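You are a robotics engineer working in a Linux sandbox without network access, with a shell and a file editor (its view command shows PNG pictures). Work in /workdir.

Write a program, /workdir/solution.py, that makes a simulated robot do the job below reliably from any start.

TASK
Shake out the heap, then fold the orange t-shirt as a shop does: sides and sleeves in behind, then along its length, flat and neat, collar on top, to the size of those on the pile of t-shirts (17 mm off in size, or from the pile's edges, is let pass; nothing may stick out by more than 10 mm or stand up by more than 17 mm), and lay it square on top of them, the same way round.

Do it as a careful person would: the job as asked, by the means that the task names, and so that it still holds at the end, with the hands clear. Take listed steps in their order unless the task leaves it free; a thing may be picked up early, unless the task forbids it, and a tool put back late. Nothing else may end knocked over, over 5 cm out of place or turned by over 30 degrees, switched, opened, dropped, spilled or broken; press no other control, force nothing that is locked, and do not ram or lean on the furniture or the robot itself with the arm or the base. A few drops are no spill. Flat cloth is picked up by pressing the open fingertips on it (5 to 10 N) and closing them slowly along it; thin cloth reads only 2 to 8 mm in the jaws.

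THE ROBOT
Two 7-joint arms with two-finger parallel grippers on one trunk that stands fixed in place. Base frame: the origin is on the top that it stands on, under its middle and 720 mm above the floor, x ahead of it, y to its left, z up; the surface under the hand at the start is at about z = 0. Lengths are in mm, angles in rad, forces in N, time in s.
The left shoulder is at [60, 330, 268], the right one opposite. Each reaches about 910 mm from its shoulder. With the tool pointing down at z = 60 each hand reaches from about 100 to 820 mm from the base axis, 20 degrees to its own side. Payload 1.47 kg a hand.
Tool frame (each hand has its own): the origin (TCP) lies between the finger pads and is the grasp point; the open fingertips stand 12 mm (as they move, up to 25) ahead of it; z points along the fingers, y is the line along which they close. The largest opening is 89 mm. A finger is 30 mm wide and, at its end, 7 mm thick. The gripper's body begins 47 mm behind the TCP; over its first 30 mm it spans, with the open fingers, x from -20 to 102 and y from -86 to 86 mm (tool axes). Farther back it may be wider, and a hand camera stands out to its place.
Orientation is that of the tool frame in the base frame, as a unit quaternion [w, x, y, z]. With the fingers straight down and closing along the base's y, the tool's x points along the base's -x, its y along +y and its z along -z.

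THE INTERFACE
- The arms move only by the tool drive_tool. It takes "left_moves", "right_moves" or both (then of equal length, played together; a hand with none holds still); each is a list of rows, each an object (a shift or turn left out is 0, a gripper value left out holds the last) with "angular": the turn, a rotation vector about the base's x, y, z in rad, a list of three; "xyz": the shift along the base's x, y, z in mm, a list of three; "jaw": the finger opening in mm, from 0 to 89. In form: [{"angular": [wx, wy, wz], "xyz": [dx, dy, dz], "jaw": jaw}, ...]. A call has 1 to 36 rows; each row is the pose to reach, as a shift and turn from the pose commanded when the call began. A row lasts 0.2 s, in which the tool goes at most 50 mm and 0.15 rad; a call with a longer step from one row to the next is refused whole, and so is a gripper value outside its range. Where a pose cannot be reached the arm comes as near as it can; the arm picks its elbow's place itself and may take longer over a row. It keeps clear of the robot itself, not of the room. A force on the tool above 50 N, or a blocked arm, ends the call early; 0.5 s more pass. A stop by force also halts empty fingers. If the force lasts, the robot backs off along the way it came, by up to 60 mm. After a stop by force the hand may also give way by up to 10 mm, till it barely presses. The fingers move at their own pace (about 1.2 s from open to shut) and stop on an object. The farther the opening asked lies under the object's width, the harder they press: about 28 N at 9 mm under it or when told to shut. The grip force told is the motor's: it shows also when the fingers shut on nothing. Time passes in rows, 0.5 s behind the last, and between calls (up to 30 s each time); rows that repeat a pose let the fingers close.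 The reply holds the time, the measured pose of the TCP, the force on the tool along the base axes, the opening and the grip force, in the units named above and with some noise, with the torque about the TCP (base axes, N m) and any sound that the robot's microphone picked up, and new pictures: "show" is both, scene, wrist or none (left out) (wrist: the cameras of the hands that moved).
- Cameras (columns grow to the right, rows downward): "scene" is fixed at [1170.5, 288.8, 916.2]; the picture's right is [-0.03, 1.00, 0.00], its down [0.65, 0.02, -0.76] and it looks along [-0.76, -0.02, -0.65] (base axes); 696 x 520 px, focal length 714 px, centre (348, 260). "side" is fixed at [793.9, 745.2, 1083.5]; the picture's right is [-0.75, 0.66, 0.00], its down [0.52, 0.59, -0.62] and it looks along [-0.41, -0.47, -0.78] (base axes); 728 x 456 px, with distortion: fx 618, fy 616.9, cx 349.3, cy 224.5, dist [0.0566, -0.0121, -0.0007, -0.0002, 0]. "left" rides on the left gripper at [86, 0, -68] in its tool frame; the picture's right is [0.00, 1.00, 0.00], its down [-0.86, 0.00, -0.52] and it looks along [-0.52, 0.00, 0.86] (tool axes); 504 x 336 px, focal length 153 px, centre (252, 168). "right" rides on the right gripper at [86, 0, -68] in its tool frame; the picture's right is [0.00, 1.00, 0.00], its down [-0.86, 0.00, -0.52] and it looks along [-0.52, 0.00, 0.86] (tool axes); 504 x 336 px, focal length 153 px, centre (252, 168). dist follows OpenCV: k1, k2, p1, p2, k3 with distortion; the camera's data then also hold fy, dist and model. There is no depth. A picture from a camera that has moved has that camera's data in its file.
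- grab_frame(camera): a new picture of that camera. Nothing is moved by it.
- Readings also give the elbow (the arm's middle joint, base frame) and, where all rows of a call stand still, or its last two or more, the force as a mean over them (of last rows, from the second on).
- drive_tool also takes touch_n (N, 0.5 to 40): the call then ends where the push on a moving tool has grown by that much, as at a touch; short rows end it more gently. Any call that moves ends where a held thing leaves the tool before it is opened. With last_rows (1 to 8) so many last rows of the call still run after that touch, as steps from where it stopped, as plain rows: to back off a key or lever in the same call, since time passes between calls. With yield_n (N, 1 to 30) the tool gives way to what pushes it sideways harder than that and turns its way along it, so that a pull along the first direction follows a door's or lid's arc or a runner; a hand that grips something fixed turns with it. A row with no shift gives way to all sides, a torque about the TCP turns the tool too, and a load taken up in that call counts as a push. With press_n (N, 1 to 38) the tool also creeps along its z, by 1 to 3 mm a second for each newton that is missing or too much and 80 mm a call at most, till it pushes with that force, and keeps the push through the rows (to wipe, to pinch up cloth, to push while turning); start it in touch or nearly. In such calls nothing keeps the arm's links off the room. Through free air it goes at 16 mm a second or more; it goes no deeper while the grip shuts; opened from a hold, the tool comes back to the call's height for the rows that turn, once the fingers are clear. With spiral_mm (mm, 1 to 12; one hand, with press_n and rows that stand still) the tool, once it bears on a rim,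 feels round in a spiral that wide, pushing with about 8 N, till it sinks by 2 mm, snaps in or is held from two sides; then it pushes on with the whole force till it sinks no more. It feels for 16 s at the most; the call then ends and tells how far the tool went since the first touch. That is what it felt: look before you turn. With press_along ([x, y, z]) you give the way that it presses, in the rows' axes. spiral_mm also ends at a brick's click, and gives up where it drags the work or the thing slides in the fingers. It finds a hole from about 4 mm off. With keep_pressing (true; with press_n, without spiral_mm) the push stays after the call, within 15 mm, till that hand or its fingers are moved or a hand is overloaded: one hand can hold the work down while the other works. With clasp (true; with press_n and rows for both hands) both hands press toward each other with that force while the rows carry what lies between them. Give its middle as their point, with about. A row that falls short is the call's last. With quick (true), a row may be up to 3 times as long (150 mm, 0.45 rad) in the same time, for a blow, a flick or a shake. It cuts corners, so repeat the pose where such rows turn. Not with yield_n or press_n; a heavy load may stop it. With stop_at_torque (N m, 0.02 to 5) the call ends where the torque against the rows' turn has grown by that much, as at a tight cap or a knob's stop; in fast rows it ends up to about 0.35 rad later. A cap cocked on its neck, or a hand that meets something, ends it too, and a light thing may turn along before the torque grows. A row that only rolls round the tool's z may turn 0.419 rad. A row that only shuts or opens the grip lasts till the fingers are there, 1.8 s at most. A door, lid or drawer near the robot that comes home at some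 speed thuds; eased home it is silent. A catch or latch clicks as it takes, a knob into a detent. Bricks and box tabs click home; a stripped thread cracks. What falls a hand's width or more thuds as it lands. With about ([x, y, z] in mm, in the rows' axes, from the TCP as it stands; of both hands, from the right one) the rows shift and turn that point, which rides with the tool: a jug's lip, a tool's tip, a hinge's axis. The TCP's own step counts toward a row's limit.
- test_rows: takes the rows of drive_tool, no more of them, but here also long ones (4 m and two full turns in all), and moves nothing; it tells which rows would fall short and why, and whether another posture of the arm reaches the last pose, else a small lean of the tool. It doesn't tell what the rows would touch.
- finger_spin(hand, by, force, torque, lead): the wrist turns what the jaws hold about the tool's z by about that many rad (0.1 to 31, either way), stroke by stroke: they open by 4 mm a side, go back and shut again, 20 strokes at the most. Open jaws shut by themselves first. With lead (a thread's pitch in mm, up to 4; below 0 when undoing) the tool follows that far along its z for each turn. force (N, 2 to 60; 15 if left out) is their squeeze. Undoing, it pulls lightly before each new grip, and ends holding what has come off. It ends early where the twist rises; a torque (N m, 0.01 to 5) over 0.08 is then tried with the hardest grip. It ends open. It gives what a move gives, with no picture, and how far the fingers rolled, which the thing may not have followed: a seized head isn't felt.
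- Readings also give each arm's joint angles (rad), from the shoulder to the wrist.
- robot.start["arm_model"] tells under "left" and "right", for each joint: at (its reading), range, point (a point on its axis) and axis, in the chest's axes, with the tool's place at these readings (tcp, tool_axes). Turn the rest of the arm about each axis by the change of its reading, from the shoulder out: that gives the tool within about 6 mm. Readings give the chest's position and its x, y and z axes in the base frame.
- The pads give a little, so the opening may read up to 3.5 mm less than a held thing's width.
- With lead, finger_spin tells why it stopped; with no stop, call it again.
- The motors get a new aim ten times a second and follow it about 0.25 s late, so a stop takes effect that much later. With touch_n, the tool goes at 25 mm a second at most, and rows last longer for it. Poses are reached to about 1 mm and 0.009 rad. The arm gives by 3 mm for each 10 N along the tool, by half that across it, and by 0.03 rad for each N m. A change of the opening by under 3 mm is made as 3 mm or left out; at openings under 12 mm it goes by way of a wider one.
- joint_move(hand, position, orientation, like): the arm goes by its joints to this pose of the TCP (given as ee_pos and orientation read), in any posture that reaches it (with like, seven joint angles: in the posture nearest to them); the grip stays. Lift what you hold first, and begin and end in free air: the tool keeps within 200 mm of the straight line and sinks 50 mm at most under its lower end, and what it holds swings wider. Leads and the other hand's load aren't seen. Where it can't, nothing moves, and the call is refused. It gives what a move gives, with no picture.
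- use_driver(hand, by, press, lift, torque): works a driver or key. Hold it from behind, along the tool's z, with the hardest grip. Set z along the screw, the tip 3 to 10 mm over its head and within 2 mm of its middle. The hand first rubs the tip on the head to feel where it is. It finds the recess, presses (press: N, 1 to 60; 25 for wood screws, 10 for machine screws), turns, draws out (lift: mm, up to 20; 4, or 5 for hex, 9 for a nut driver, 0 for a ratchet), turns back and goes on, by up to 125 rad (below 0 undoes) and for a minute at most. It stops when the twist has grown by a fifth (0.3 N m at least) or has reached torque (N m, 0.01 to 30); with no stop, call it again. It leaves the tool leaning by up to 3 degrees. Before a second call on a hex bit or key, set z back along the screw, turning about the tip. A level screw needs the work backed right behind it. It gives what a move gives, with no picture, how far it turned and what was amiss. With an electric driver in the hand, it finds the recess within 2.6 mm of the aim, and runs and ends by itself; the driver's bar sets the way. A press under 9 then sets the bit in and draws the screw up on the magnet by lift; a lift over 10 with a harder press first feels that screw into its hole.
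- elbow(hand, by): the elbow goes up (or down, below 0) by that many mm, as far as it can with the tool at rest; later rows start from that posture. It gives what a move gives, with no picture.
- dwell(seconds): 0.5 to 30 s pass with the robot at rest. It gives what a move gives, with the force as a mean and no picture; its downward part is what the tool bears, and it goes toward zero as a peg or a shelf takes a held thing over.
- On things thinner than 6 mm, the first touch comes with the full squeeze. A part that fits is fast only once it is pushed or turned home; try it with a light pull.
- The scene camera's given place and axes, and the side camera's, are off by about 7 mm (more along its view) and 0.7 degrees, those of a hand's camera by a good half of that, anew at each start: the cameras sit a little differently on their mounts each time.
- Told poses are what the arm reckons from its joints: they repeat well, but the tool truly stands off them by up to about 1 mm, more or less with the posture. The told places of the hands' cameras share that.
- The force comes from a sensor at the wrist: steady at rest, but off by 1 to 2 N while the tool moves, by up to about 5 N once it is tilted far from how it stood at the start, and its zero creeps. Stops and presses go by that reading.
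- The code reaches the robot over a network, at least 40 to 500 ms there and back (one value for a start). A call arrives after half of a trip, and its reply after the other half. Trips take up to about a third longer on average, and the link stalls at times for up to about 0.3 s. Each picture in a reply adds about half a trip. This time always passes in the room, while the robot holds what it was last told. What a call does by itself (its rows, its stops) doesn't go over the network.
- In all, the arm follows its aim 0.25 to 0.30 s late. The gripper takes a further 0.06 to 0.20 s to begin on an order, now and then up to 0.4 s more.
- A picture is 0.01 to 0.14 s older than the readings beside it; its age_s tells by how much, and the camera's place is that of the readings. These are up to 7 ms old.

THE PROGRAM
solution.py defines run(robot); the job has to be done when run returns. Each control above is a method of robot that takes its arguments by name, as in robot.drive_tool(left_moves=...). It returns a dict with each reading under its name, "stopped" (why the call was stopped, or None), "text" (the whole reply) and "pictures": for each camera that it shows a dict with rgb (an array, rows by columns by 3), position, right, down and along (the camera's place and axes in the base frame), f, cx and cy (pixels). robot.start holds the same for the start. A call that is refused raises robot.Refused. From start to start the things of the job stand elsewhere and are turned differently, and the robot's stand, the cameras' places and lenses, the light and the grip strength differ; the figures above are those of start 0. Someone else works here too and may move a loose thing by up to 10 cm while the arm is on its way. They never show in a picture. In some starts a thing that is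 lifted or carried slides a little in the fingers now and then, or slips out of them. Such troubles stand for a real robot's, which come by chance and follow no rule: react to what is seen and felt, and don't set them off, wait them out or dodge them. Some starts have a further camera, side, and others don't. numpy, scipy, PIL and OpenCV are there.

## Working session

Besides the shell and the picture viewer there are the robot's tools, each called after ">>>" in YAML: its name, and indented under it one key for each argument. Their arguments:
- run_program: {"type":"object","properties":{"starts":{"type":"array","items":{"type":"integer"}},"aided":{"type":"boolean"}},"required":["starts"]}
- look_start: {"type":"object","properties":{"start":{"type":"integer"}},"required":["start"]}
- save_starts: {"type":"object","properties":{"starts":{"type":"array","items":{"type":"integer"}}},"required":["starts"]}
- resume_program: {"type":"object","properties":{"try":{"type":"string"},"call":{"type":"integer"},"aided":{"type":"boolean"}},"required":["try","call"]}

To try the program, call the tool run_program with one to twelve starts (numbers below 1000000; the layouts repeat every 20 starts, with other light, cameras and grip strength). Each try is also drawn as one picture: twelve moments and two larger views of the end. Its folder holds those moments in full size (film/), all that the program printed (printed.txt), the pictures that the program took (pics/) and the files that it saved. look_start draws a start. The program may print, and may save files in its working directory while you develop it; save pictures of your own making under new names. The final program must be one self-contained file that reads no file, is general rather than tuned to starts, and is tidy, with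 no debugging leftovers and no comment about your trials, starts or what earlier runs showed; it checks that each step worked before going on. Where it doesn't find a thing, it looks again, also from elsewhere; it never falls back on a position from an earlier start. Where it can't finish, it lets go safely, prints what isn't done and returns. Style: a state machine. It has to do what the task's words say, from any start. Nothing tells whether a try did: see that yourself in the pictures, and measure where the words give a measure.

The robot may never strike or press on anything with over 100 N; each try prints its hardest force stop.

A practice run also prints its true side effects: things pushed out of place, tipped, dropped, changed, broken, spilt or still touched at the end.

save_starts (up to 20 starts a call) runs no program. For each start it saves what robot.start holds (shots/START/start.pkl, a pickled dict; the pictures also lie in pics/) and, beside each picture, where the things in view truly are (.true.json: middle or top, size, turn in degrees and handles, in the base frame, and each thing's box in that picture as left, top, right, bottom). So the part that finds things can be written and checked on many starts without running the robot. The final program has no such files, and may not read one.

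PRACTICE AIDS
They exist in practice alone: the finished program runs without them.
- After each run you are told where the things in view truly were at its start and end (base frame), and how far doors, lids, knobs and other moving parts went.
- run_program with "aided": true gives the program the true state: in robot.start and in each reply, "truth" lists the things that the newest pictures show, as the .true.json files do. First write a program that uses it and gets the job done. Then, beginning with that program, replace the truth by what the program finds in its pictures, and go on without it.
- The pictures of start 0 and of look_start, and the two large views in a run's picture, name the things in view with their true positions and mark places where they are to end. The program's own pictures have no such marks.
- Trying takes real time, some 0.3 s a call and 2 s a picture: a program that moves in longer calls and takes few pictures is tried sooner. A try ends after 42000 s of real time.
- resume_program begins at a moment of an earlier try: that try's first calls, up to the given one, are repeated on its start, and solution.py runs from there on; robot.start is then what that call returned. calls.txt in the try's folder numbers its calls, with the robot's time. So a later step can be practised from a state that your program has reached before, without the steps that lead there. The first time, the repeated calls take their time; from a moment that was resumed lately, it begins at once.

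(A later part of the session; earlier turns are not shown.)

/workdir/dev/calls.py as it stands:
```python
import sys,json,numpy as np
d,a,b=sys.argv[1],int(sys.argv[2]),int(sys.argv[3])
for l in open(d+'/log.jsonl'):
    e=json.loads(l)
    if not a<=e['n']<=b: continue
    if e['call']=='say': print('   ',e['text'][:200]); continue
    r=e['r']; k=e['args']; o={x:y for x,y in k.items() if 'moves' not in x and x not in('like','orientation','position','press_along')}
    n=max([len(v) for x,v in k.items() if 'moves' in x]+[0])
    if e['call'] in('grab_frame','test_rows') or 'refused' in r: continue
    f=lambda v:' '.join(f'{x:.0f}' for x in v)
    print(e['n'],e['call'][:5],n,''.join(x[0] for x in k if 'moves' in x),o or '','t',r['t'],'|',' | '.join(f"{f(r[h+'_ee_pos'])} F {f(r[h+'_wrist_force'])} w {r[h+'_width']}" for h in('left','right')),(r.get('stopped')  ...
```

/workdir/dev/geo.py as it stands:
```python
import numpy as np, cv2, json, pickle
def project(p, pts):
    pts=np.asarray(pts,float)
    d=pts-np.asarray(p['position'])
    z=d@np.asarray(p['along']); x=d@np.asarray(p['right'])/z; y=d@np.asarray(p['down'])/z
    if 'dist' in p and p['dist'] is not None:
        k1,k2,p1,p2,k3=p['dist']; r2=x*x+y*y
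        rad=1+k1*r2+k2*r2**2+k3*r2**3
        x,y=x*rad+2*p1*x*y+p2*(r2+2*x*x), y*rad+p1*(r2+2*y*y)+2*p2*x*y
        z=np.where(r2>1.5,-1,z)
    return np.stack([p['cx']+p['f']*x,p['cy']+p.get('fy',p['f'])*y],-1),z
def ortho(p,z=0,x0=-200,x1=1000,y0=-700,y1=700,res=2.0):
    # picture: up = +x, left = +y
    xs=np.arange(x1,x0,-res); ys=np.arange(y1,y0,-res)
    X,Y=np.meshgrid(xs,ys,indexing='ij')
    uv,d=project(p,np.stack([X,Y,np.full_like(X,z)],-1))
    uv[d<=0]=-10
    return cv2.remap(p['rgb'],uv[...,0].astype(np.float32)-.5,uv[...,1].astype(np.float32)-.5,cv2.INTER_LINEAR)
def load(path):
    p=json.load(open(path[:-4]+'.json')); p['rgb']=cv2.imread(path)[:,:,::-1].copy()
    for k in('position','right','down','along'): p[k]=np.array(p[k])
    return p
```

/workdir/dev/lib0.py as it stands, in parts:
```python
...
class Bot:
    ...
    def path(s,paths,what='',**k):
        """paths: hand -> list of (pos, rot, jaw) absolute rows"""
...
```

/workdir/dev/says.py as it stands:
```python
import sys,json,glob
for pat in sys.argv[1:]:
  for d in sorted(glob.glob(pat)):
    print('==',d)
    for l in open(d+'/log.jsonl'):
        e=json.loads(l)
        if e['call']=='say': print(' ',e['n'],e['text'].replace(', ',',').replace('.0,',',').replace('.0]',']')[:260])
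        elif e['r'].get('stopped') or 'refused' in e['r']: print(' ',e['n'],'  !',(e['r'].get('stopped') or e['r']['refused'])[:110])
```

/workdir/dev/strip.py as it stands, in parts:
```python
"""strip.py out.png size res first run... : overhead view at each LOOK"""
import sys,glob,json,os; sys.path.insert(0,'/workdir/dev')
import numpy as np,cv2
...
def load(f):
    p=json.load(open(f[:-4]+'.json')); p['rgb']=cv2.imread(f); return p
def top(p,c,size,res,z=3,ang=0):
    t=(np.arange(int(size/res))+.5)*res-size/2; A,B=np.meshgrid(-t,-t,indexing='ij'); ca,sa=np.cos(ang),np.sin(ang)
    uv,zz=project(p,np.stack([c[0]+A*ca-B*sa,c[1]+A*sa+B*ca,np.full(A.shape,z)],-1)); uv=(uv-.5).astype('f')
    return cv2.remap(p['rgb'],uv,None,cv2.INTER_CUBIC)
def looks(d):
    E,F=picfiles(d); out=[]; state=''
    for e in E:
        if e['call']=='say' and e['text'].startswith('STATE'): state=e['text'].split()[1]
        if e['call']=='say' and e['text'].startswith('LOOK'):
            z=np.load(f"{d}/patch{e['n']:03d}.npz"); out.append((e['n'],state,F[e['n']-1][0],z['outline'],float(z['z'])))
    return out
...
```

View /workdir/view/ends.png

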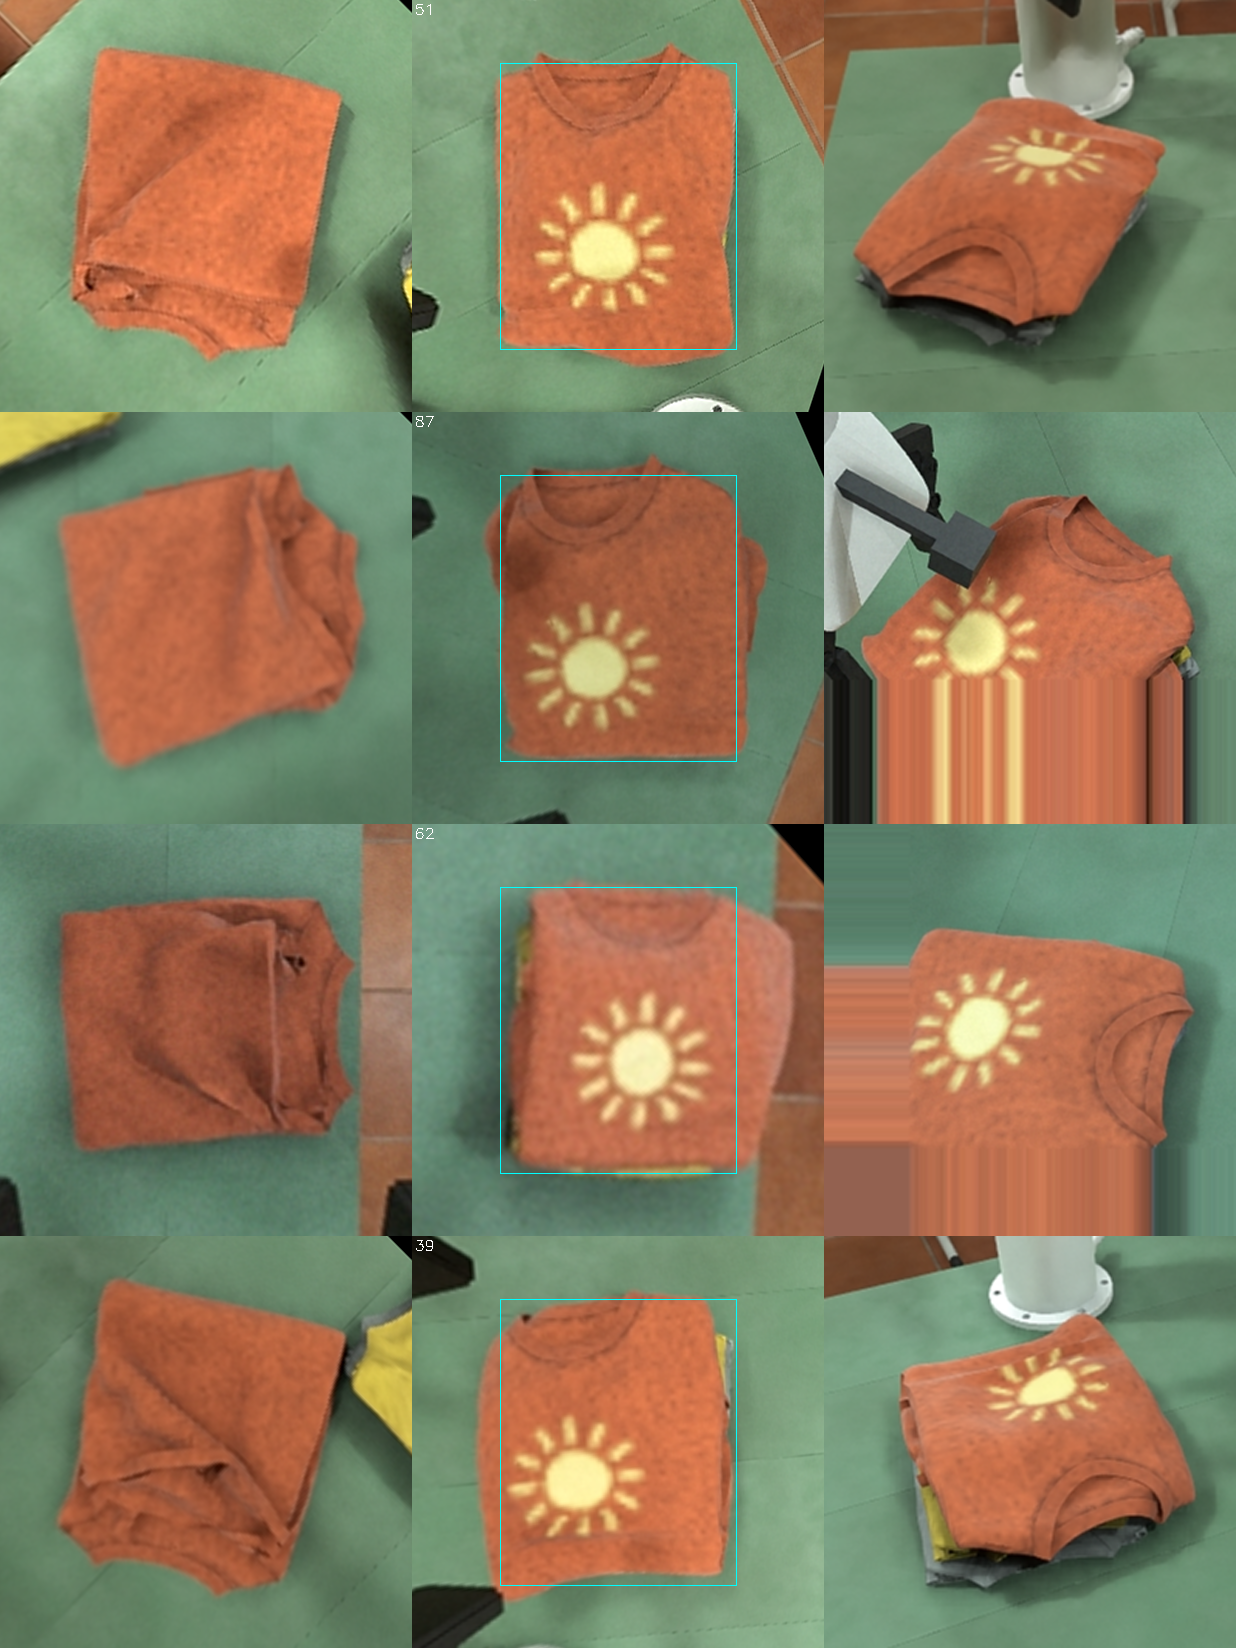

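View /workdir/runs/012_start51/film.png

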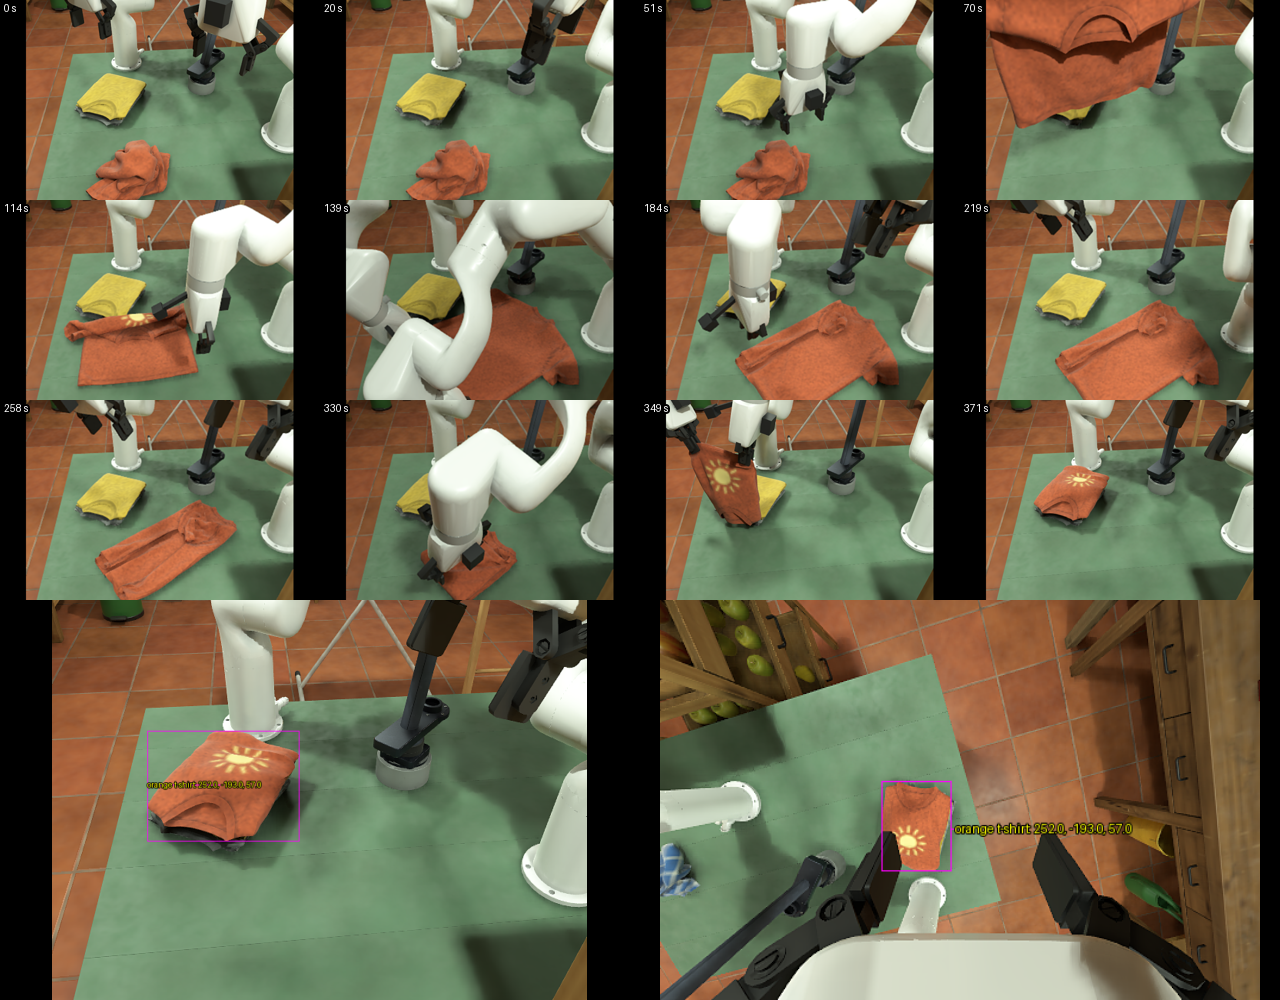

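```bash
cd /workdir; python3 dev/says.py 'runs/012_*' | grep -E "^==|TRUE|JOB|HALF|STACK|SETBACK|JAWS" | cut -c1-150 | awk '/^==/{print;next} /TRUE sides0/{f=1} {print}' | grep -v "JAWS" | head -150
```

```text
== runs/012_start25
  69 TRUE sides0 [[10,155,12],[-6,-154,2],[296,155,6],[317,-195,9],[415,-5,2]] top 53.0 open 0.89
  69 JOB 0
  91 TRUE sides1 [[23,31,16],[0,-162,2],[288,37,35],[324,-195,9],[419,-8,6]] top 42.0 open 0.75
  91 JOB 0
  115 TRUE sides2 [[22,24,16],[11,-47,22],[292,60,33],[305,-61,19],[419,6,2]] top 37.0 open 0.56
  115 HALF variant 0 drag 70.0
  115 JOB 0
  115 SETBACK fold_length the arms have no clear way
  115 HALF variant 0 drag 70.0
  115 JOB 0
  115 SETBACK fold_length the arms have no clear way
  115 HALF variant 0 drag 70.0
  115 JOB 0
  115 SETBACK fold_length the arms have no clear way
  115 HALF variant 0 drag 70.0
  115 JOB 0
  115 SETBACK fold_length the arms have no clear way
  115 HALF variant 0 drag 70.0
  115 JOB 0
  115 SETBACK fold_length the arms have no clear way
  115 HALF variant 0 drag 70.0
  115 JOB 0
  115 SETBACK fold_length the arms have no clear way
== runs/012_start26
  70 TRUE sides0 [[4,148,5],[25,-169,7],[288,194,4],[337,-141,7],[417,49,2]] top 51.0 open 0.91
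  70 JOB 0
  93 TRUE sides1 [[23,20,32],[32,-176,5],[308,3,12],[341,-152,7],[426,34,2]] top 32.0 open 0.71
  93 JOB 4
  116 TRUE sides2 [[26,21,31],[37,-25,28],[309,7,12],[328,-45,20],[429,33,2]] top 40.0 open 0.52
  116 HALF variant 3 drag 70.0
  116 JOB 0
  143 TRUE packet [[46,17,12],[41,-27,15],[-6,16,14],[10,-39,18],[108,36,2]] top 41.0 open 0.29
  143 STACK end 1 lean 0.45
  143 SETBACK stack the hands have no room to take the shirt there
  152 TRUE packet [[47,17,12],[41,-28,15],[-6,16,14],[10,-39,18],[109,35,2]] top 41.0 open 0.29
  152 STACK end 1 lean 0.45
  190 TRUE stacked [[17,160,2],[147,44,27],[-60,28,43],[-77,-37,89],[44,-102,52]] top 110.0 open 0.31
  213 TRUE patted [[17,160,2],[147,44,27],[-58,28,43],[-77,-37,89],[44,-103,51]] top 110.0 open 0.31
== runs/012_start30
  70 TRUE sides0 [[7,159,4],[5,-156,2],[312,154,1],[316,-197,6],[418,-4,2]] top 49.0 open 0.91
  70 JOB 0
  94 TRUE sides1 [[5,40,13],[8,-163,2],[313,37,23],[318,-204,6],[422,-13,2]] top 43.0 open 0.77
  94 JOB 0
  116 TRUE sides2 [[11,45,13],[7,-29,14],[319,61,16],[308,4,13],[424,-18,2]] top 44.0 open 0.54
  116 HALF variant 0 drag 0.0
  116 JOB 0
  116 SETBACK fold_length the hands have no room to take the shirt there
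  116 HALF variant 0 drag 0.0
  116 JOB 0
  116 SETBACK fold_length the hands have no room to take the shirt there
  116 HALF variant 0 drag 0.0
  116 JOB 0
  116 SETBACK fold_length the hands have no room to take the shirt there
  116 HALF variant 0 drag 0.0
  116 JOB 0
  116 SETBACK fold_length the hands have no room to take the shirt there
  116 HALF variant 0 drag 0.0
  116 JOB 0
  116 SETBACK fold_length the hands have no room to take the shirt there
  116 HALF variant 0 drag 0.0
  116 JOB 0
  116 SETBACK fold_length the hands have no room to take the shirt there
== runs/012_start33
== runs/012_start39
  68 TRUE sides0 [[21,162,1],[16,-159,2],[318,156,1],[312,-165,6],[417,-1,2]] top 48.0 open 0.89
  68 JOB 0
  90 TRUE sides1 [[22,39,25],[16,-169,2],[316,28,32],[314,-175,6],[419,-11,2]] top 32.0 open 0.75
  90 JOB 0
  112 TRUE sides2 [[30,48,26],[8,-32,25],[323,58,31],[312,-29,16],[422,-15,2]] top 31.0 open 0.54
  112 HALF variant 1 drag 70.0
  112 JOB 0
  138 TRUE packet [[60,49,9],[64,-66,10],[41,59,15],[3,-24,14],[109,-11,2]] top 64.0 open 0.3
  138 STACK end -1 lean 0.45
  167 TRUE stacked [[30,106,36],[46,-55,52],[21,42,52],[47,-51,53],[111,39,42]] top 76.0 open 0.31
== runs/012_start48
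  70 TRUE sides0 [[11,157,7],[4,-164,1],[321,184,12],[298,-215,1],[419,-17,2]] top 32.0 open 0.93
  70 JOB 0
  91 TRUE sides1 [[17,29,17],[4,-173,1],[326,-16,9],[298,-232,1],[425,-38,2]] top 24.0 open 0.8
  91 JOB 0
  113 TRUE sides2 [[21,30,17],[0,-26,30],[291,26,13],[326,-7,7],[426,-42,2]] top 43.0 open 0.51
  113 HALF variant 3 drag 0.0
  113 JOB 0
  113 SETBACK fold_length the hands have no room to take the shirt there
  113 HALF variant 3 drag 0.0
  113 JOB 0
  113 SETBACK fold_length the hands have no room to take the shirt there
  113 HALF variant 3 drag 0.0
  113 JOB 0
  113 SETBACK fold_length the hands have no room to take the shirt there
  113 HALF variant 3 drag 0.0
  113 JOB 0
  113 SETBACK fold_length the hands have no room to take the shirt there
  113 HALF variant 3 drag 0.0
  113 JOB 0
  113 SETBACK fold_length the hands have no room to take the shirt there
  113 HALF variant 3 drag 0.0
  113 JOB 0
  113 SETBACK fold_length the hands have no room to take the shirt there
== runs/012_start49
  66 SETBACK spread the hands have no room to take the shirt there
  70 SETBACK spread the hands have no room to take the shirt there
  72 SETBACK spread the hands have no room to take the shirt there
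  74 SETBACK spread the hands have no room to take the shirt there
  76 SETBACK spread the hands have no room to take the shirt there
  78 SETBACK spread the hands have no room to take the shirt there
== runs/012_start51
  68 TRUE sides0 [[12,160,1],[-5,-146,8],[328,191,3],[312,-227,1],[419,-6,2]] top 35.0 open 0.95
  68 JOB 0
  90 TRUE sides1 [[16,38,18],[-3,-143,8],[321,0,22],[312,-233,1],[424,-12,2]] top 32.0 open 0.75
  90 JOB 5
  90 SETBACK fold_sides the arms have no clear way
  96 TRUE sides1 [[14,38,18],[-5,-143,8],[320,0,22],[311,-233,1],[423,-12,2]] top 32.0 open 0.75
  96 JOB 1
  119 TRUE sides2 [[18,43,18],[2,-38,16],[311,21,28],[320,16,19],[424,-12,2]] top 45.0 open 0.54
  119 HALF variant 1 drag 200.0
  119 JOB 0
  144 TRUE packet [[74,43,15],[79,-37,24],[1,19,24],[8,13,18],[106,-17,2]] top 41.0 open 0.29
  144 STACK end -1 lean 0.45
  173 TRUE stacked [[57,43,45],[41,-44,57],[26,-4,54],[20,-9,52],[115,10,43]] top 81.0 open 0.3
== runs/012_start55
  71 TRUE sides0 [[-2,161,9],[7,-160,1],[303,147,1],[312,-174,9],[418,-1,2]] top 31.0 open 0.93
  71 JOB 1
  93 TRUE sides1 [[1,26,19],[8,-155,1],[307,59,23],[312,-177,9],[422,-6,2]] top 35.0 open 0.74
  93 JOB 0
  116 TRUE sides2 [[7,30,19],[4,-46,24],[321,76,22],[313,-23,15],[426,-4,2]] top 37.0 open 0.55
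  116 HALF variant 2 drag 0.0
  116 JOB 1
  116 SETBACK fold_length the hands have no room to take the shirt there
  116 HALF variant 2 drag 0.0
  116 JOB 1
  116 SETBACK fold_length the hands have no room to take the shirt there
  116 HALF variant 2 drag 0.0
  116 JOB 1
  116 SETBACK fold_length the hands have no room to take the shirt there
  116 HALF variant 2 drag 0.0
  116 JOB 1
  116 SETBACK fold_length the hands have no room to take the shirt there
  116 HALF variant 2 drag 0.0
  116 JOB 1
  116 SETBACK fold_length the hands have no room to take the shirt there
  116 HALF variant 2 drag 0.0
  116 JOB 1
  116 SETBACK fold_length the hands have no room to take the shirt there
== runs/012_start62
  69 TRUE sides0 [[6,155,2],[-1,-165,2],[305,184,9],[300,-172,12],[421,-2,4]] top 34.0 open 0.93
  69 JOB 0
  91 TRUE sides1 [[13,42,23],[-6,-165,2],[300,5,21],[295,-181,12],[422,-16,2]] top 34.0 open 0.74
  91 JOB 0
  112 TRUE sides2 [[19,50,23],[-1,-36,15],[300,30,19],[304,-22,15],[425,-15,2]] top 46.0 open 0.53
```

```bash
cd /workdir; python3 dev/says.py 'runs/012_start62' 'runs/012_start67' 'runs/012_start87' | grep -E "^==|TRUE|JOB|HALF|STACK|SETBACK" | cut -c1-150 | uniq | head -60; python3 dev/says.py runs/012_start26 | sed -n '/STATE stack/,$p' | cut -c1-250; python3 dev/calls.py runs/012_start26 140 186 | cut -c1-200
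```

```text
== runs/012_start62
  69 TRUE sides0 [[6,155,2],[-1,-165,2],[305,184,9],[300,-172,12],[421,-2,4]] top 34.0 open 0.93
  69 JOB 0
  91 TRUE sides1 [[13,42,23],[-6,-165,2],[300,5,21],[295,-181,12],[422,-16,2]] top 34.0 open 0.74
  91 JOB 0
  112 TRUE sides2 [[19,50,23],[-1,-36,15],[300,30,19],[304,-22,15],[425,-15,2]] top 46.0 open 0.53
  112 HALF variant 0 drag 0.0
  112 JOB 0
  137 TRUE packet [[77,46,15],[93,-30,5],[-9,31,20],[-11,-20,13],[105,-15,2]] top 46.0 open 0.28
  137 STACK end -1 lean 0.45
  170 TRUE stacked [[57,38,46],[38,-116,15],[18,15,60],[36,-57,43],[116,-10,42]] top 77.0 open 0.31
== runs/012_start67
  69 TRUE sides0 [[11,155,2],[-4,-161,2],[317,168,1],[293,-178,1],[424,-19,2]] top 31.0 open 0.93
  69 JOB 0
  93 TRUE sides1 [[15,161,2],[6,-51,30],[321,171,1],[287,-15,24],[422,-19,3]] top 32.0 open 0.71
  93 JOB 0
  114 TRUE sides2 [[18,37,18],[5,-55,24],[325,18,24],[287,-36,29],[426,-26,4]] top 30.0 open 0.57
  114 HALF variant 1 drag 0.0
  114 JOB 0
  114 SETBACK fold_length the hands have no room to take the shirt there
  114 HALF variant 1 drag 0.0
  114 JOB 0
  114 SETBACK fold_length the hands have no room to take the shirt there
  114 HALF variant 1 drag 0.0
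  114 JOB 0
  114 SETBACK fold_length the hands have no room to take the shirt there
  114 HALF variant 1 drag 0.0
  114 JOB 0
  114 SETBACK fold_length the hands have no room to take the shirt there
  114 HALF variant 1 drag 0.0
  114 JOB 0
  114 SETBACK fold_length the hands have no room to take the shirt there
  114 HALF variant 1 drag 0.0
  114 JOB 0
  114 SETBACK fold_length the hands have no room to take the shirt there
== runs/012_start87
  69 TRUE sides0 [[16,147,10],[14,-149,15],[324,148,1],[323,-212,12],[443,-4,2]] top 31.0 open 0.91
  69 JOB 1
  90 TRUE sides1 [[16,30,14],[12,-156,14],[369,71,16],[322,-222,12],[441,-15,2]] top 33.0 open 0.77
  90 JOB 1
  111 TRUE sides2 [[20,40,14],[7,-33,4],[375,81,11],[324,30,8],[440,-24,2]] top 38.0 open 0.55
  111 HALF variant 2 drag 0.0
  111 JOB 0
  137 TRUE packet [[83,43,16],[77,-30,14],[53,86,6],[0,33,8],[110,-23,3]] top 45.0 open 0.28
  137 STACK end -1 lean 0.45
  167 TRUE stacked [[63,37,43],[60,-51,45],[42,-32,61],[64,-105,45],[121,22,41]] top 83.0 open 0.31
  171 SETBACK check the left arm can't get there (it found no way there; nothing moved)
  178 TRUE stacked [[63,37,43],[60,-51,45],[42,-32,61],[64,-105,45],[121,22,41]] top 83.0 open 0.31
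  182 SETBACK check the left arm can't get there (it found no way there; nothing moved)
  189 TRUE stacked [[63,37,43],[60,-51,45],[42,-32,61],[64,-105,45],[121,22,41]] top 83.0 open 0.31
  193 SETBACK check the left arm can't get there (it found no way there; nothing moved)
  200 TRUE stacked [[63,37,43],[60,-51,45],[42,-32,61],[64,-105,45],[121,22,41]] top 83.0 open 0.31
  204 SETBACK check the left arm can't get there (it found no way there; nothing moved)
  211 TRUE stacked [[63,37,43],[60,-51,45],[42,-32,61],[64,-105,45],[121,22,41]] top 83.0 open 0.31
  215 SETBACK check the left arm can't get there (it found no way there; nothing moved)
  222 TRUE stacked [[63,37,43],[60,-51,45],[42,-32,61],[64,-105,45],[121,22,41]] top 83.0 open 0.31
  226 SETBACK check the left arm can't get there (it found no way there; nothing moved)
  130 STATE stack t 309.2 real 5950
  137 square_up {'origin': [241.5,-189.1],'angle': 38.4,'size': [220,179],'top': 0.0}
  137 square_up {'origin': [241.5,-189.2],'angle': 38.5,'size': [220,179.1],'top': 0.0}
  140 LOOK area 43657 print 0
  140 square_up {'origin': [276.6,67.5],'angle': 156.5,'size': [236.9,194.3],'top': 0.0}
  140 SCAN packet
  143 TRUE packet [[46,17,12],[41,-27,15],[-6,16,14],[10,-39,18],[108,36,2]] top 41.0 open 0.29
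  143 STACK end 1 lean 0.45
  143 PLAN -58/2 lr l:joint -58@6.0 r:room -58@6.0 arms -33@2.0 from [[240,159],[178,35]] to [[253,-92],[345,-195]] lean/pitch [[0.25,-0.18,-0.42,-0.18],[0.26,0.38,-0.45,0.22]]
  143 SETBACK stack the hands have no room to take the shirt there
  143 STATE stack t 328.9 real 6079
  146 square_up {'origin': [241.1,-189.9],'angle': 38.5,'size': [219.4,178.5],'top': 0.0}
  146 square_up {'origin': [241,-189.8],'angle': 38.5,'size': [219.4,178.4],'top': 0.0}
  149 LOOK area 43448 print 0
  149 square_up {'origin': [277,67],'angle': 156.6,'size': [236.4,194.6],'top': 0.0}
  149 SCAN packet
  152 TRUE packet [[47,17,12],[41,-28,15],[-6,16,14],[10,-39,18],[109,35,2]] top 41.0 open 0.29
  152 STACK end 1 lean 0.45
  152 PLAN -6/7 lr r:post -6@2.0 arms -5@0.8 from [[241,158],[177,35]] to [[252,-92],[346,-195]] lean/pitch [[0.29,0.25,-0.32,-0.2],[0.13,0.61,-0.25,0.33]]
  156 TEST None
  162   ! stopped in row 4 (left hand): the force on the tool passed its limit at 78 N (the readings are from after the 
  164 JAWS [22.8,13.2]
  175 SLIPPED
  175 STATE check t 440.2 real 7173
  187 LOOK area 45482 print 0
  187 SCAN stacked
  190 TRUE stacked [[17,160,2],[147,44,27],[-60,28,43],[-77,-37,89],[44,-102,52]] top 110.0 open 0.31
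  197 PAT [[271,-79,39],[351,-191,40]] [np.float64(9.0),np.float64(9.0)]
  210 LOOK area 45047 print 0
  210 SCAN patted
  213 TRUE patted [[17,160,2],[147,44,27],[-58,28,43],[-77,-37,89],[44,-103,51]] top 110.0 open 0.31
    LOOK area 43657 print 0
    square_up {'origin': [276.6, 67.5], 'angle': 156.5, 'size': [236.9, 194.3], 'top': 0.0}
    SCAN packet
141 drive 4 l  t 328.9 | 200 13 234 F 0 0 -0 w 88.8 | 424 -259 469 F -0 0 0 w 88.8 
    TRUE packet [[46, 17, 12], [41, -27, 15], [-6, 16, 14], [10, -39, 18], [108, 36, 2]] top 41.0 open 0.29
    STACK end 1 lean 0.45
    PLAN -58/2 lr l:joint -58@6.0 r:room -58@6.0 arms -33@2.0 from [[240.0, 159.0], [178.0, 35.0]] to [[253.0, -92.0], [345.0, -195.0]] lean/pitch [[0.25, -0.18, -0.42, -0.18], [0.26, 0.38, -0.45, 0.2
    SETBACK stack the hands have no room to take the shirt there
    STATE stack t 328.9 real 6079
144 joint 0  {'hand': 'left'} t 362.6 | 242 -158 234 F 0 0 0 w 88.8 | 424 -259 469 F -0 -0 0 w 88.8 
    square_up {'origin': [241.1, -189.9], 'angle': 38.5, 'size': [219.4, 178.5], 'top': 0.0}
    square_up {'origin': [241.0, -189.8], 'angle': 38.5, 'size': [219.4, 178.4], 'top': 0.0}
147 joint 0  {'hand': 'left'} t 367.3 | 264 77 234 F 0 0 -0 w 88.8 | 424 -258 469 F -0 -0 0 w 88.8 
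    LOOK area 43448 print 0
    square_up {'origin': [277.0, 67.0], 'angle': 156.6, 'size': [236.4, 194.6], 'top': 0.0}
    SCAN packet
150 drive 4 l  t 371.6 | 200 13 234 F 0 0 0 w 88.8 | 424 -259 469 F -0 -0 0 w 88.8 
    TRUE packet [[47, 17, 12], [41, -28, 15], [-6, 16, 14], [10, -39, 18], [109, 35, 2]] top 41.0 open 0.29
    STACK end 1 lean 0.45
    PLAN -6/7 lr r:post -6@2.0 arms -5@0.8 from [[241.0, 158.0], [177.0, 35.0]] to [[252.0, -92.0], [346.0, -195.0]] lean/pitch [[0.29, 0.25, -0.32, -0.2], [0.13, 0.61, -0.25, 0.33]]
153 joint 0  {'hand': 'left'} t 405.8 | 423 258 469 F 0 0 -0 w 88.8 | 424 -259 469 F -0 -0 0 w 88.8 
154 joint 0  {'hand': 'right'} t 408.6 | 423 258 469 F 0 0 0 w 88.8 | 150 33 159 F -0 -0 0 w 88.8 
155 joint 0  {'hand': 'left'} t 413.0 | 220 161 159 F 0 -0 0 w 88.8 | 151 34 160 F -0 0 0 w 88.8 
    TEST None
159 drive 8 lr  t 417.4 | 212 161 34 F 1 1 3 w 49.9 | 149 37 31 F 0 -0 1 w 49.9 
160 drive 3 lr {'press_n': 7.0} t 418.8 | 213 161 34 F -0 1 4 w 49.9 | 148 38 30 F -1 0 7 w 50.4 
161 drive 3 l {'press_n': 7.0} t 420.1 | 213 161 34 F -0 2 7 w 50.4 | 148 38 30 F -1 0 7 w 50.4 
162 drive 10 lr  t 421.6 | 218 158 32 F 0 -1 1 w 22.8 | 151 35 31 F 0 0 0 w 13.2 stopped in row 4 (left hand): the force on the tool passed its limit a
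    JAWS [22.8, 13.2]
165 drive 7 lr {'show': 'wrist'} t 424.5 | 337 129 185 F 0 0 0 w 0.0 | 268 -6 182 F -0 0 -0 w 4.3 
167 drive 8 lr {'show': 'wrist'} t 427.4 | 236 -40 348 F 0 0 0 w 0.0 | 267 -185 345 F -0 0 -0 w 4.0 
169 drive 8 lr {'show': 'wrist'} t 430.3 | 85 -212 284 F 1 1 0 w 0.0 | 191 -320 278 F 0 0 -0 w 4.0 
171 drive 14 lr {'show': 'wrist'} t 434.4 | 257 -84 71 F 0 0 1 w 0.0 | 356 -196 72 F -1 -1 5 w 5.2 
173 drive 5 lr {'show': 'wrist'} t 436.7 | 265 -79 77 F 0 1 0 w 40.0 | 363 -190 77 F -0 0 0 w 40.0 
174 drive 5 lr {'show': 'wrist'} t 438.6 | 281 -65 106 F 0 1 0 w 40.0 | 378 -178 106 F 0 0 -0 w 40.0 
175 drive 3 lr  t 440.2 | 276 -69 205 F -0 0 0 w 40.0 | 375 -181 204 F 0 0 -0 w 40.0 
    SLIPPED
    STATE check t 440.2 real 7173
176 joint 0  {'hand': 'right'} t 442.9 | 276 -69 205 F 0 0 0 w 40.0 | 424 -259 469 F 0 0 0 w 40.0 
177 joint 0  {'hand': 'left'} t 447.7 | 241 -158 234 F 0 1 0 w 40.0 | 424 -259 469 F 0 0 0 w 40.0 
178 drive 1 lr  t 449.4 | 241 -158 234 F 0 1 0 w 88.8 | 424 -259 469 F -0 0 0 w 88.3 
181 joint 0  {'hand': 'left'} t 454.4 | 265 33 426 F 1 1 -0 w 88.8 | 424 -259 469 F -0 0 0 w 88.3 
184 joint 0  {'hand': 'left'} t 459.2 | 424 260 469 F 0 -0 0 w 88.8 | 424 -259 469 F 0 -0 0 w 88.3 
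185 joint 0  {'hand': 'right'} t 462.3 | 424 259 469 F 1 0 -0 w 88.8 | 79 -384 425 F -0 0 0 w 88.3 
```

```bash
cd /workdir; cat > /tmp/v.py <<'E'
import sys; sys.path.insert(0,'/workdir/dev')
from strip import *
ims=[]
for d in sorted(glob.glob('runs/012_*')):
    L=[l for l in looks(d) if l[1]=='fold_sides']
    if not L: continue
    n,state,f,o,z=L[-1]
    (cx,cy),(a,b),deg=cv2.minAreaRect(o.astype('f')); ang=np.radians(deg)+(np.pi/2 if b>a else 0)
    im=top(load(f),(cx,cy),480,.8,8,ang)[:,150:450].copy(); cv2.putText(im,d.split('start')[-1],(2,14),0,.5,(255,255,255),1); ims.append(im)
ims+=[ims[0]*0]*(-len(ims)%5)
cv2.imwrite('view/a.png',np.vstack([np.hstack(ims[i:i+5]) for i in range(0,len(ims),5)]))
E
python3 /tmp/v.py
```

```text
(no output)
```

View /workdir/view/a.png

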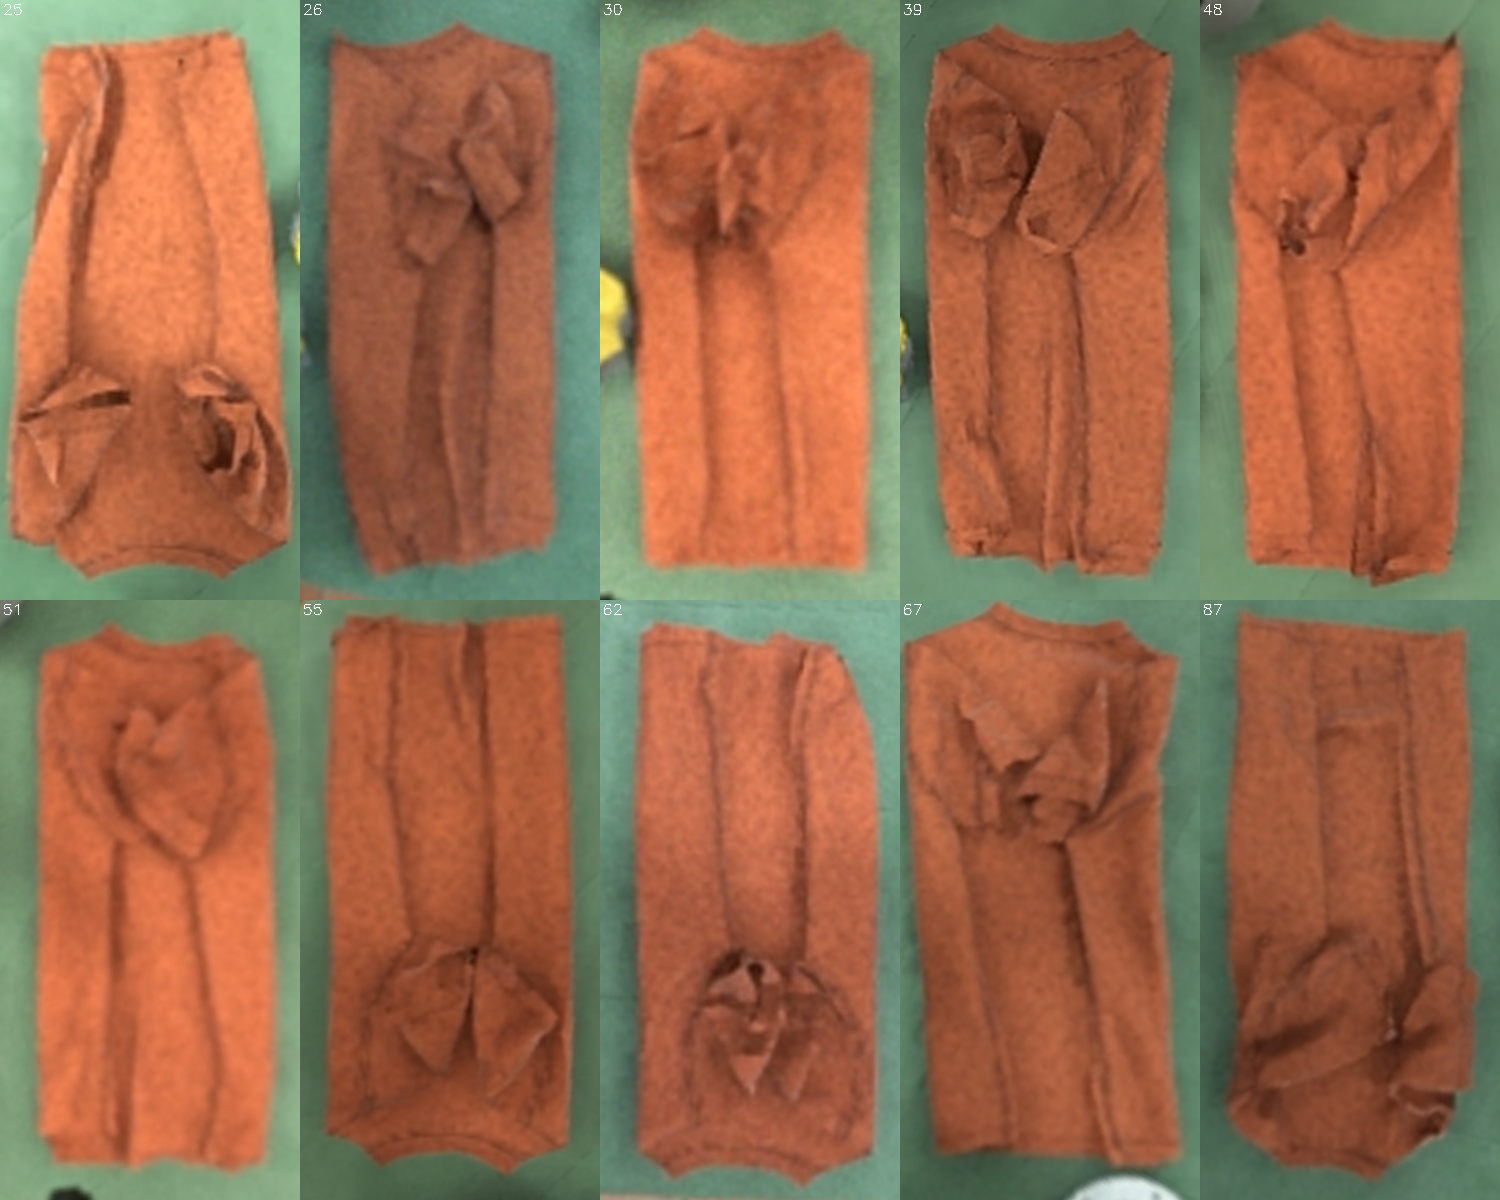

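```bash
cd /workdir; cat /tmp/w.py; echo ------; cat /tmp/u.py; echo -----; cat dev/pt.py dev/plot.py dev/whyhook.py dev/logwrap.py dev/ed.py dev/head.py; ls /tmp/*.pkl /tmp/*.py | head -50
```

```text
exec(open('/tmp/u.py').read().split("PL={")[0])
import pickle
out={}
for s in map(int,sys.argv[2:]):
    P=setup(s); t=time.time(); pl=Places(P); places,cost=pl.for_folding(); i=np.argmin(cost); F=Frame(places.origin[i],places.angle[i]); t=time.time()-t
    sp,sc=pl.for_shaking(); j=np.argmin(sc); S=Frame(sp.origin[j],sp.angle[j])
    out[s]=(F.origin,F.angle,S.origin,S.angle)
    print('==',s,np.round(F.origin),round(np.degrees(F.angle)),'cost',round(cost[i]),f'{t:.0f}s','shake',round(sc[j]),flush=True)
    def show(name,jobs,**k):
        p,n=P.best_plan(jobs,**k); print('  ',name,why(P,p),flush=True)
    for b in(128,155): show(f'sh{b}',[shoulder_tracks(F,[[464-.46*b,sd*b] for sd in SIDES])])
    for side in SIDES: show(f'side{side}',[flap_tracks(F,np.array([34,side*159.]),SLEEVE_TIP*[1,side],side*91.5)])
pickle.dump(out,open(sys.argv[1],'wb'))
------
exec(open('/workdir/dev/plot.py').read())
def why(P,plan):
    out=[]; B={h:P.arms[h].balls(q) for h,q in plan.starts.items()}; K=np.array(list(plan.keys.values())); c=np.maximum(steps_between(K),1)
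    for h,k in plan.keys.items():
        m,_,b=P.rate(h,k[None],c); B[h]=b[0]; m=m[0]; at=np.interp(np.arange(len(m)),np.concatenate([[0],np.cumsum(c)]),np.arange(len(c)+1))
        for j,n in enumerate('joint self post table room pile miss'.split()):
            if m[:,j].min()<4: out.append(f'{h[0]}:{n} {m[:,j].min():.0f}@{at[m[:,j].argmin()]:.1f}')
    v=P.between_arms(B)
    if v.min()<4: out.append(f'arms {v.min():.0f}@{at[v.argmin()]:.1f}')
    return f"{plan.margin:.0f}/{plan.cost:.0f} {''.join(h[0] for h in plan.keys)} "+' '.join(out)
PL={1:(567,-98,141),8:(563,-84,144),5:(589,7,174),6:(480,29,168),17:(533,-84,144),4:(495,74,168),13:(464,-43,126),2:(332,159,276),0:(604,233,186)}
if __name__=='__main__':
  for s in map(int,sys.argv[1:]):
    P=setup(s); F=Frame(np.array(PL[s][:2],float),np.radians(PL[s][2])); size=np.array([228.,183]); print('==',s,'pile',np.round(P.pile.origin),round(np.degrees(P.pile.angle)))
    def show(name,jobs,**k):
        t=time.time(); p0,_=P.best_plan(jobs,tries=0,**k); p,n=P.best_plan(jobs,**k); print('  ',name,'raw',round(p0.margin),'eased',why(P,p),f'job{n} {time.time()-t:.1f}s')
    for side in SIDES: show(f'side{side}',[[flap_track(F,np.array([a,side*b]),side*91.5) for a,b in((34,159),(315,228))]])
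    for D in (0,100,200):
        show(f'half{D}',[hem_over_tracks(F,[[0.,71],[0.,-71]],440,D)])
        packet = Box(F.world([440 - D - size[0] / 2, 0]), F.angle, size)
        show('   open',stack_jobs(packet,P.pile,[[100,66],[100,-66]],np.pi),orders=[HANDS])
        show('   fold',stack_jobs(packet,P.pile,[[-114,66],[-114,-66]],0.),orders=[HANDS])
-----
import sys; sys.path.insert(0,'/workdir/dev')
from env import *; exec(source('abcdefg'))
def patch_of(f):
    o=np.load(f)['outline']; ch=Chart(o.mean(0),480,1.5); m=cv2.fillPoly(np.zeros(ch.points.shape[:2],'u1'),[np.round((o-ch.corner)/1.5).astype('i4')],1)
    p=ch.blob(m); p.print_mask=m*0>0; return p
def looks_truth(d):
    t=None; state=''
    for l in open(d+'/log.jsonl'):
        e=json.loads(l)
        if e['call']!='say':
            for x in e['r'].get('truth') or []:
                if x['name'].startswith('orange'): t=x
        elif e['text'].startswith('STATE'): state=e['text'].split()[1]
        elif e['text'].startswith('LOOK'): yield e['n'],state,patch_of(f"{d}/patch{e['n']:03d}.npz"),t
import sys; sys.path.insert(0,'/workdir/dev')
exec(open('/workdir/dev/study.py').read()); R0=Room; exec(source('defg')); Room=R0
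_setup=setup
def setup(s):
    P=_setup(s); l=LAY[s]; P.room.table=Box(P.room.F.world([-600,-400]),l['ang'],np.array([1200,800.]))
    P.room.rack=Box(P.room.F.world([-531-400+25,357]),l['ang'],np.array([800,714.])); return P
SH=np.array([[0,159],[265,159],[265,180],[315,233],[390,160],[440,52],[412,0]]); SH=np.vstack([SH,SH[-2::-1]*[1,-1]])
def draw(P,frames=(),pts=(),k=.36,title=''):
    px=lambda p:np.round(np.stack([(620-np.asarray(p)[...,1])*k,(880-np.asarray(p)[...,0])*k],-1)).astype('i4')
    im=np.full((int(1130*k),int(1240*k),3),255,'u1')
    cv2.fillPoly(im,[px(P.room.table.corners())],(170,220,170)); cv2.fillPoly(im,[px(P.room.rack.corners())],(120,150,190)); cv2.fillPoly(im,[px(P.pile.corners())],(60,220,240))
    cv2.arrowedLine(im,tuple(map(int,px(P.pile.origin))),tuple(map(int,px(P.pile.world([90,0])))),(0,0,0),1)
    for c,r in(((60,330),63),((60,-330),63),((0,0),46),((-48,0),26)): cv2.circle(im,tuple(map(int,px(c))),int(r*k),(60,60,60),-1)
    for c in((60,330),(60,-330)): cv2.circle(im,tuple(map(int,px(c))),int(700*k),(150,150,150),1)
    for F,col in zip(frames,[(0,60,220),(200,0,0),(160,0,160),(0,120,0)]*9):
        cv2.polylines(im,[px(F.world(SH))],True,col,1,cv2.LINE_AA)
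    for p in pts: cv2.circle(im,tuple(map(int,px(p))),2,(0,0,0),-1)
    cv2.putText(im,title,(3,14),0,.5,(0,0,0),1); return im
def sheet(ims,out,n=4):
    ims=list(ims)
    while len(ims)%n: ims.append(ims[0]*0+255)
    cv2.imwrite(out,np.vstack([np.hstack(ims[i:i+n]) for i in range(0,len(ims),n)]))

def why(P,plan):
    out=[]; B={h:P.arms[h].balls(q) for h,q in plan.starts.items()}; K=np.array(list(plan.keys.values())); c=np.maximum(steps_between(K,30.,.13),1)
    for h,k in plan.keys.items():
        m,_,b=P.rate(h,k[None],c); B[h]=b[0]; m=m[0]; at=np.interp(np.arange(len(m)),np.concatenate([[0],np.cumsum(c)]),np.arange(len(c)+1))
        for j,n in enumerate('joint self post table room pile miss'.split()):
            if m[:,j].min()<4: out.append(f'{h[0]}:{n} {m[:,j].min():.0f}@{at[m[:,j].argmin()]:.1f}')
    v=P.between_arms(B)
    if v.min()<4: out.append(f'arms {v.min():.0f}@{at[v.argmin()]:.1f}')
    return f"{plan.margin:.0f}/{plan.cost:.0f} {''.join(h[0] for h in plan.keys)} "+' '.join(out)
import json as _json, time as _time, os as _os, re as _re
import numpy as _np
def start_no():
    m=_re.search(r'start(\d+)',_os.getcwd())
    return int(m.group(1)) if m else -1
class Logged:
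    """development only: writes every call and reply to log.jsonl"""
    def __init__(s,robot):
        s._r=robot; s.start=robot.start; s.Refused=robot.Refused; s._f=open('log.jsonl','w'); s._t=_time.time(); s._n=0
        s._w('start',{},robot.start)
    def _w(s,name,k,r):
        d={a:b for a,b in r.items() if a!='pictures'}
        d['pics']=list(r.get('pictures') or {})
        s._f.write(_json.dumps({'n':s._n,'call':name,'args':k,'real':round(_time.time()-s._t,1),'r':d},default=lambda o:o.tolist() if hasattr(o,'tolist') else str(o))+'\n'); s._f.flush()
    def say(s,*a):
        s._f.write(_json.dumps({'n':s._n,'call':'say','text':' '.join(str(x) for x in a)})+'\n'); s._f.flush()
    def __getattr__(s,name):
        f=getattr(s._r,name)
        def g(**k):
            try: r=f(**k)
            except s.Refused as e:
                s._w(name,k,{'refused':str(e)}); raise
            s._n+=1; s._w(name,k,r); return r
        return g
def sub(f,a,b,n=1):
    f='/workdir/src/'+f if not f.startswith('/') else f
    s=open(f).read(); assert s.count(a)>=1,(f,a); assert n==0 or s.count(a)==n,(f,a,s.count(a)); open(f,'w').write(s.replace(a,b))
import os as _o
for _k in('OMP_NUM_THREADS','OPENBLAS_NUM_THREADS'): _o.environ[_k]='1'
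/tmp/a.py
/tmp/b.py
/tmp/c.py
/tmp/d.py
/tmp/e1.py
/tmp/ev.py
/tmp/ev2.py
/tmp/ev3.py
/tmp/f.py
/tmp/l.py
/tmp/mem.py
/tmp/o.py
/tmp/p.py
/tmp/pl0.pkl
/tmp/pl1.pkl
/tmp/pl_a.pkl
/tmp/prof.py
/tmp/q.py
/tmp/r.py
/tmp/relax.py
/tmp/relax2.py
/tmp/relax3.py
/tmp/relax4.py
/tmp/s.py
/tmp/sol.py
/tmp/t.py
/tmp/tri.py
/tmp/u.py
/tmp/v.py
/tmp/w.py
/tmp/z.py
```

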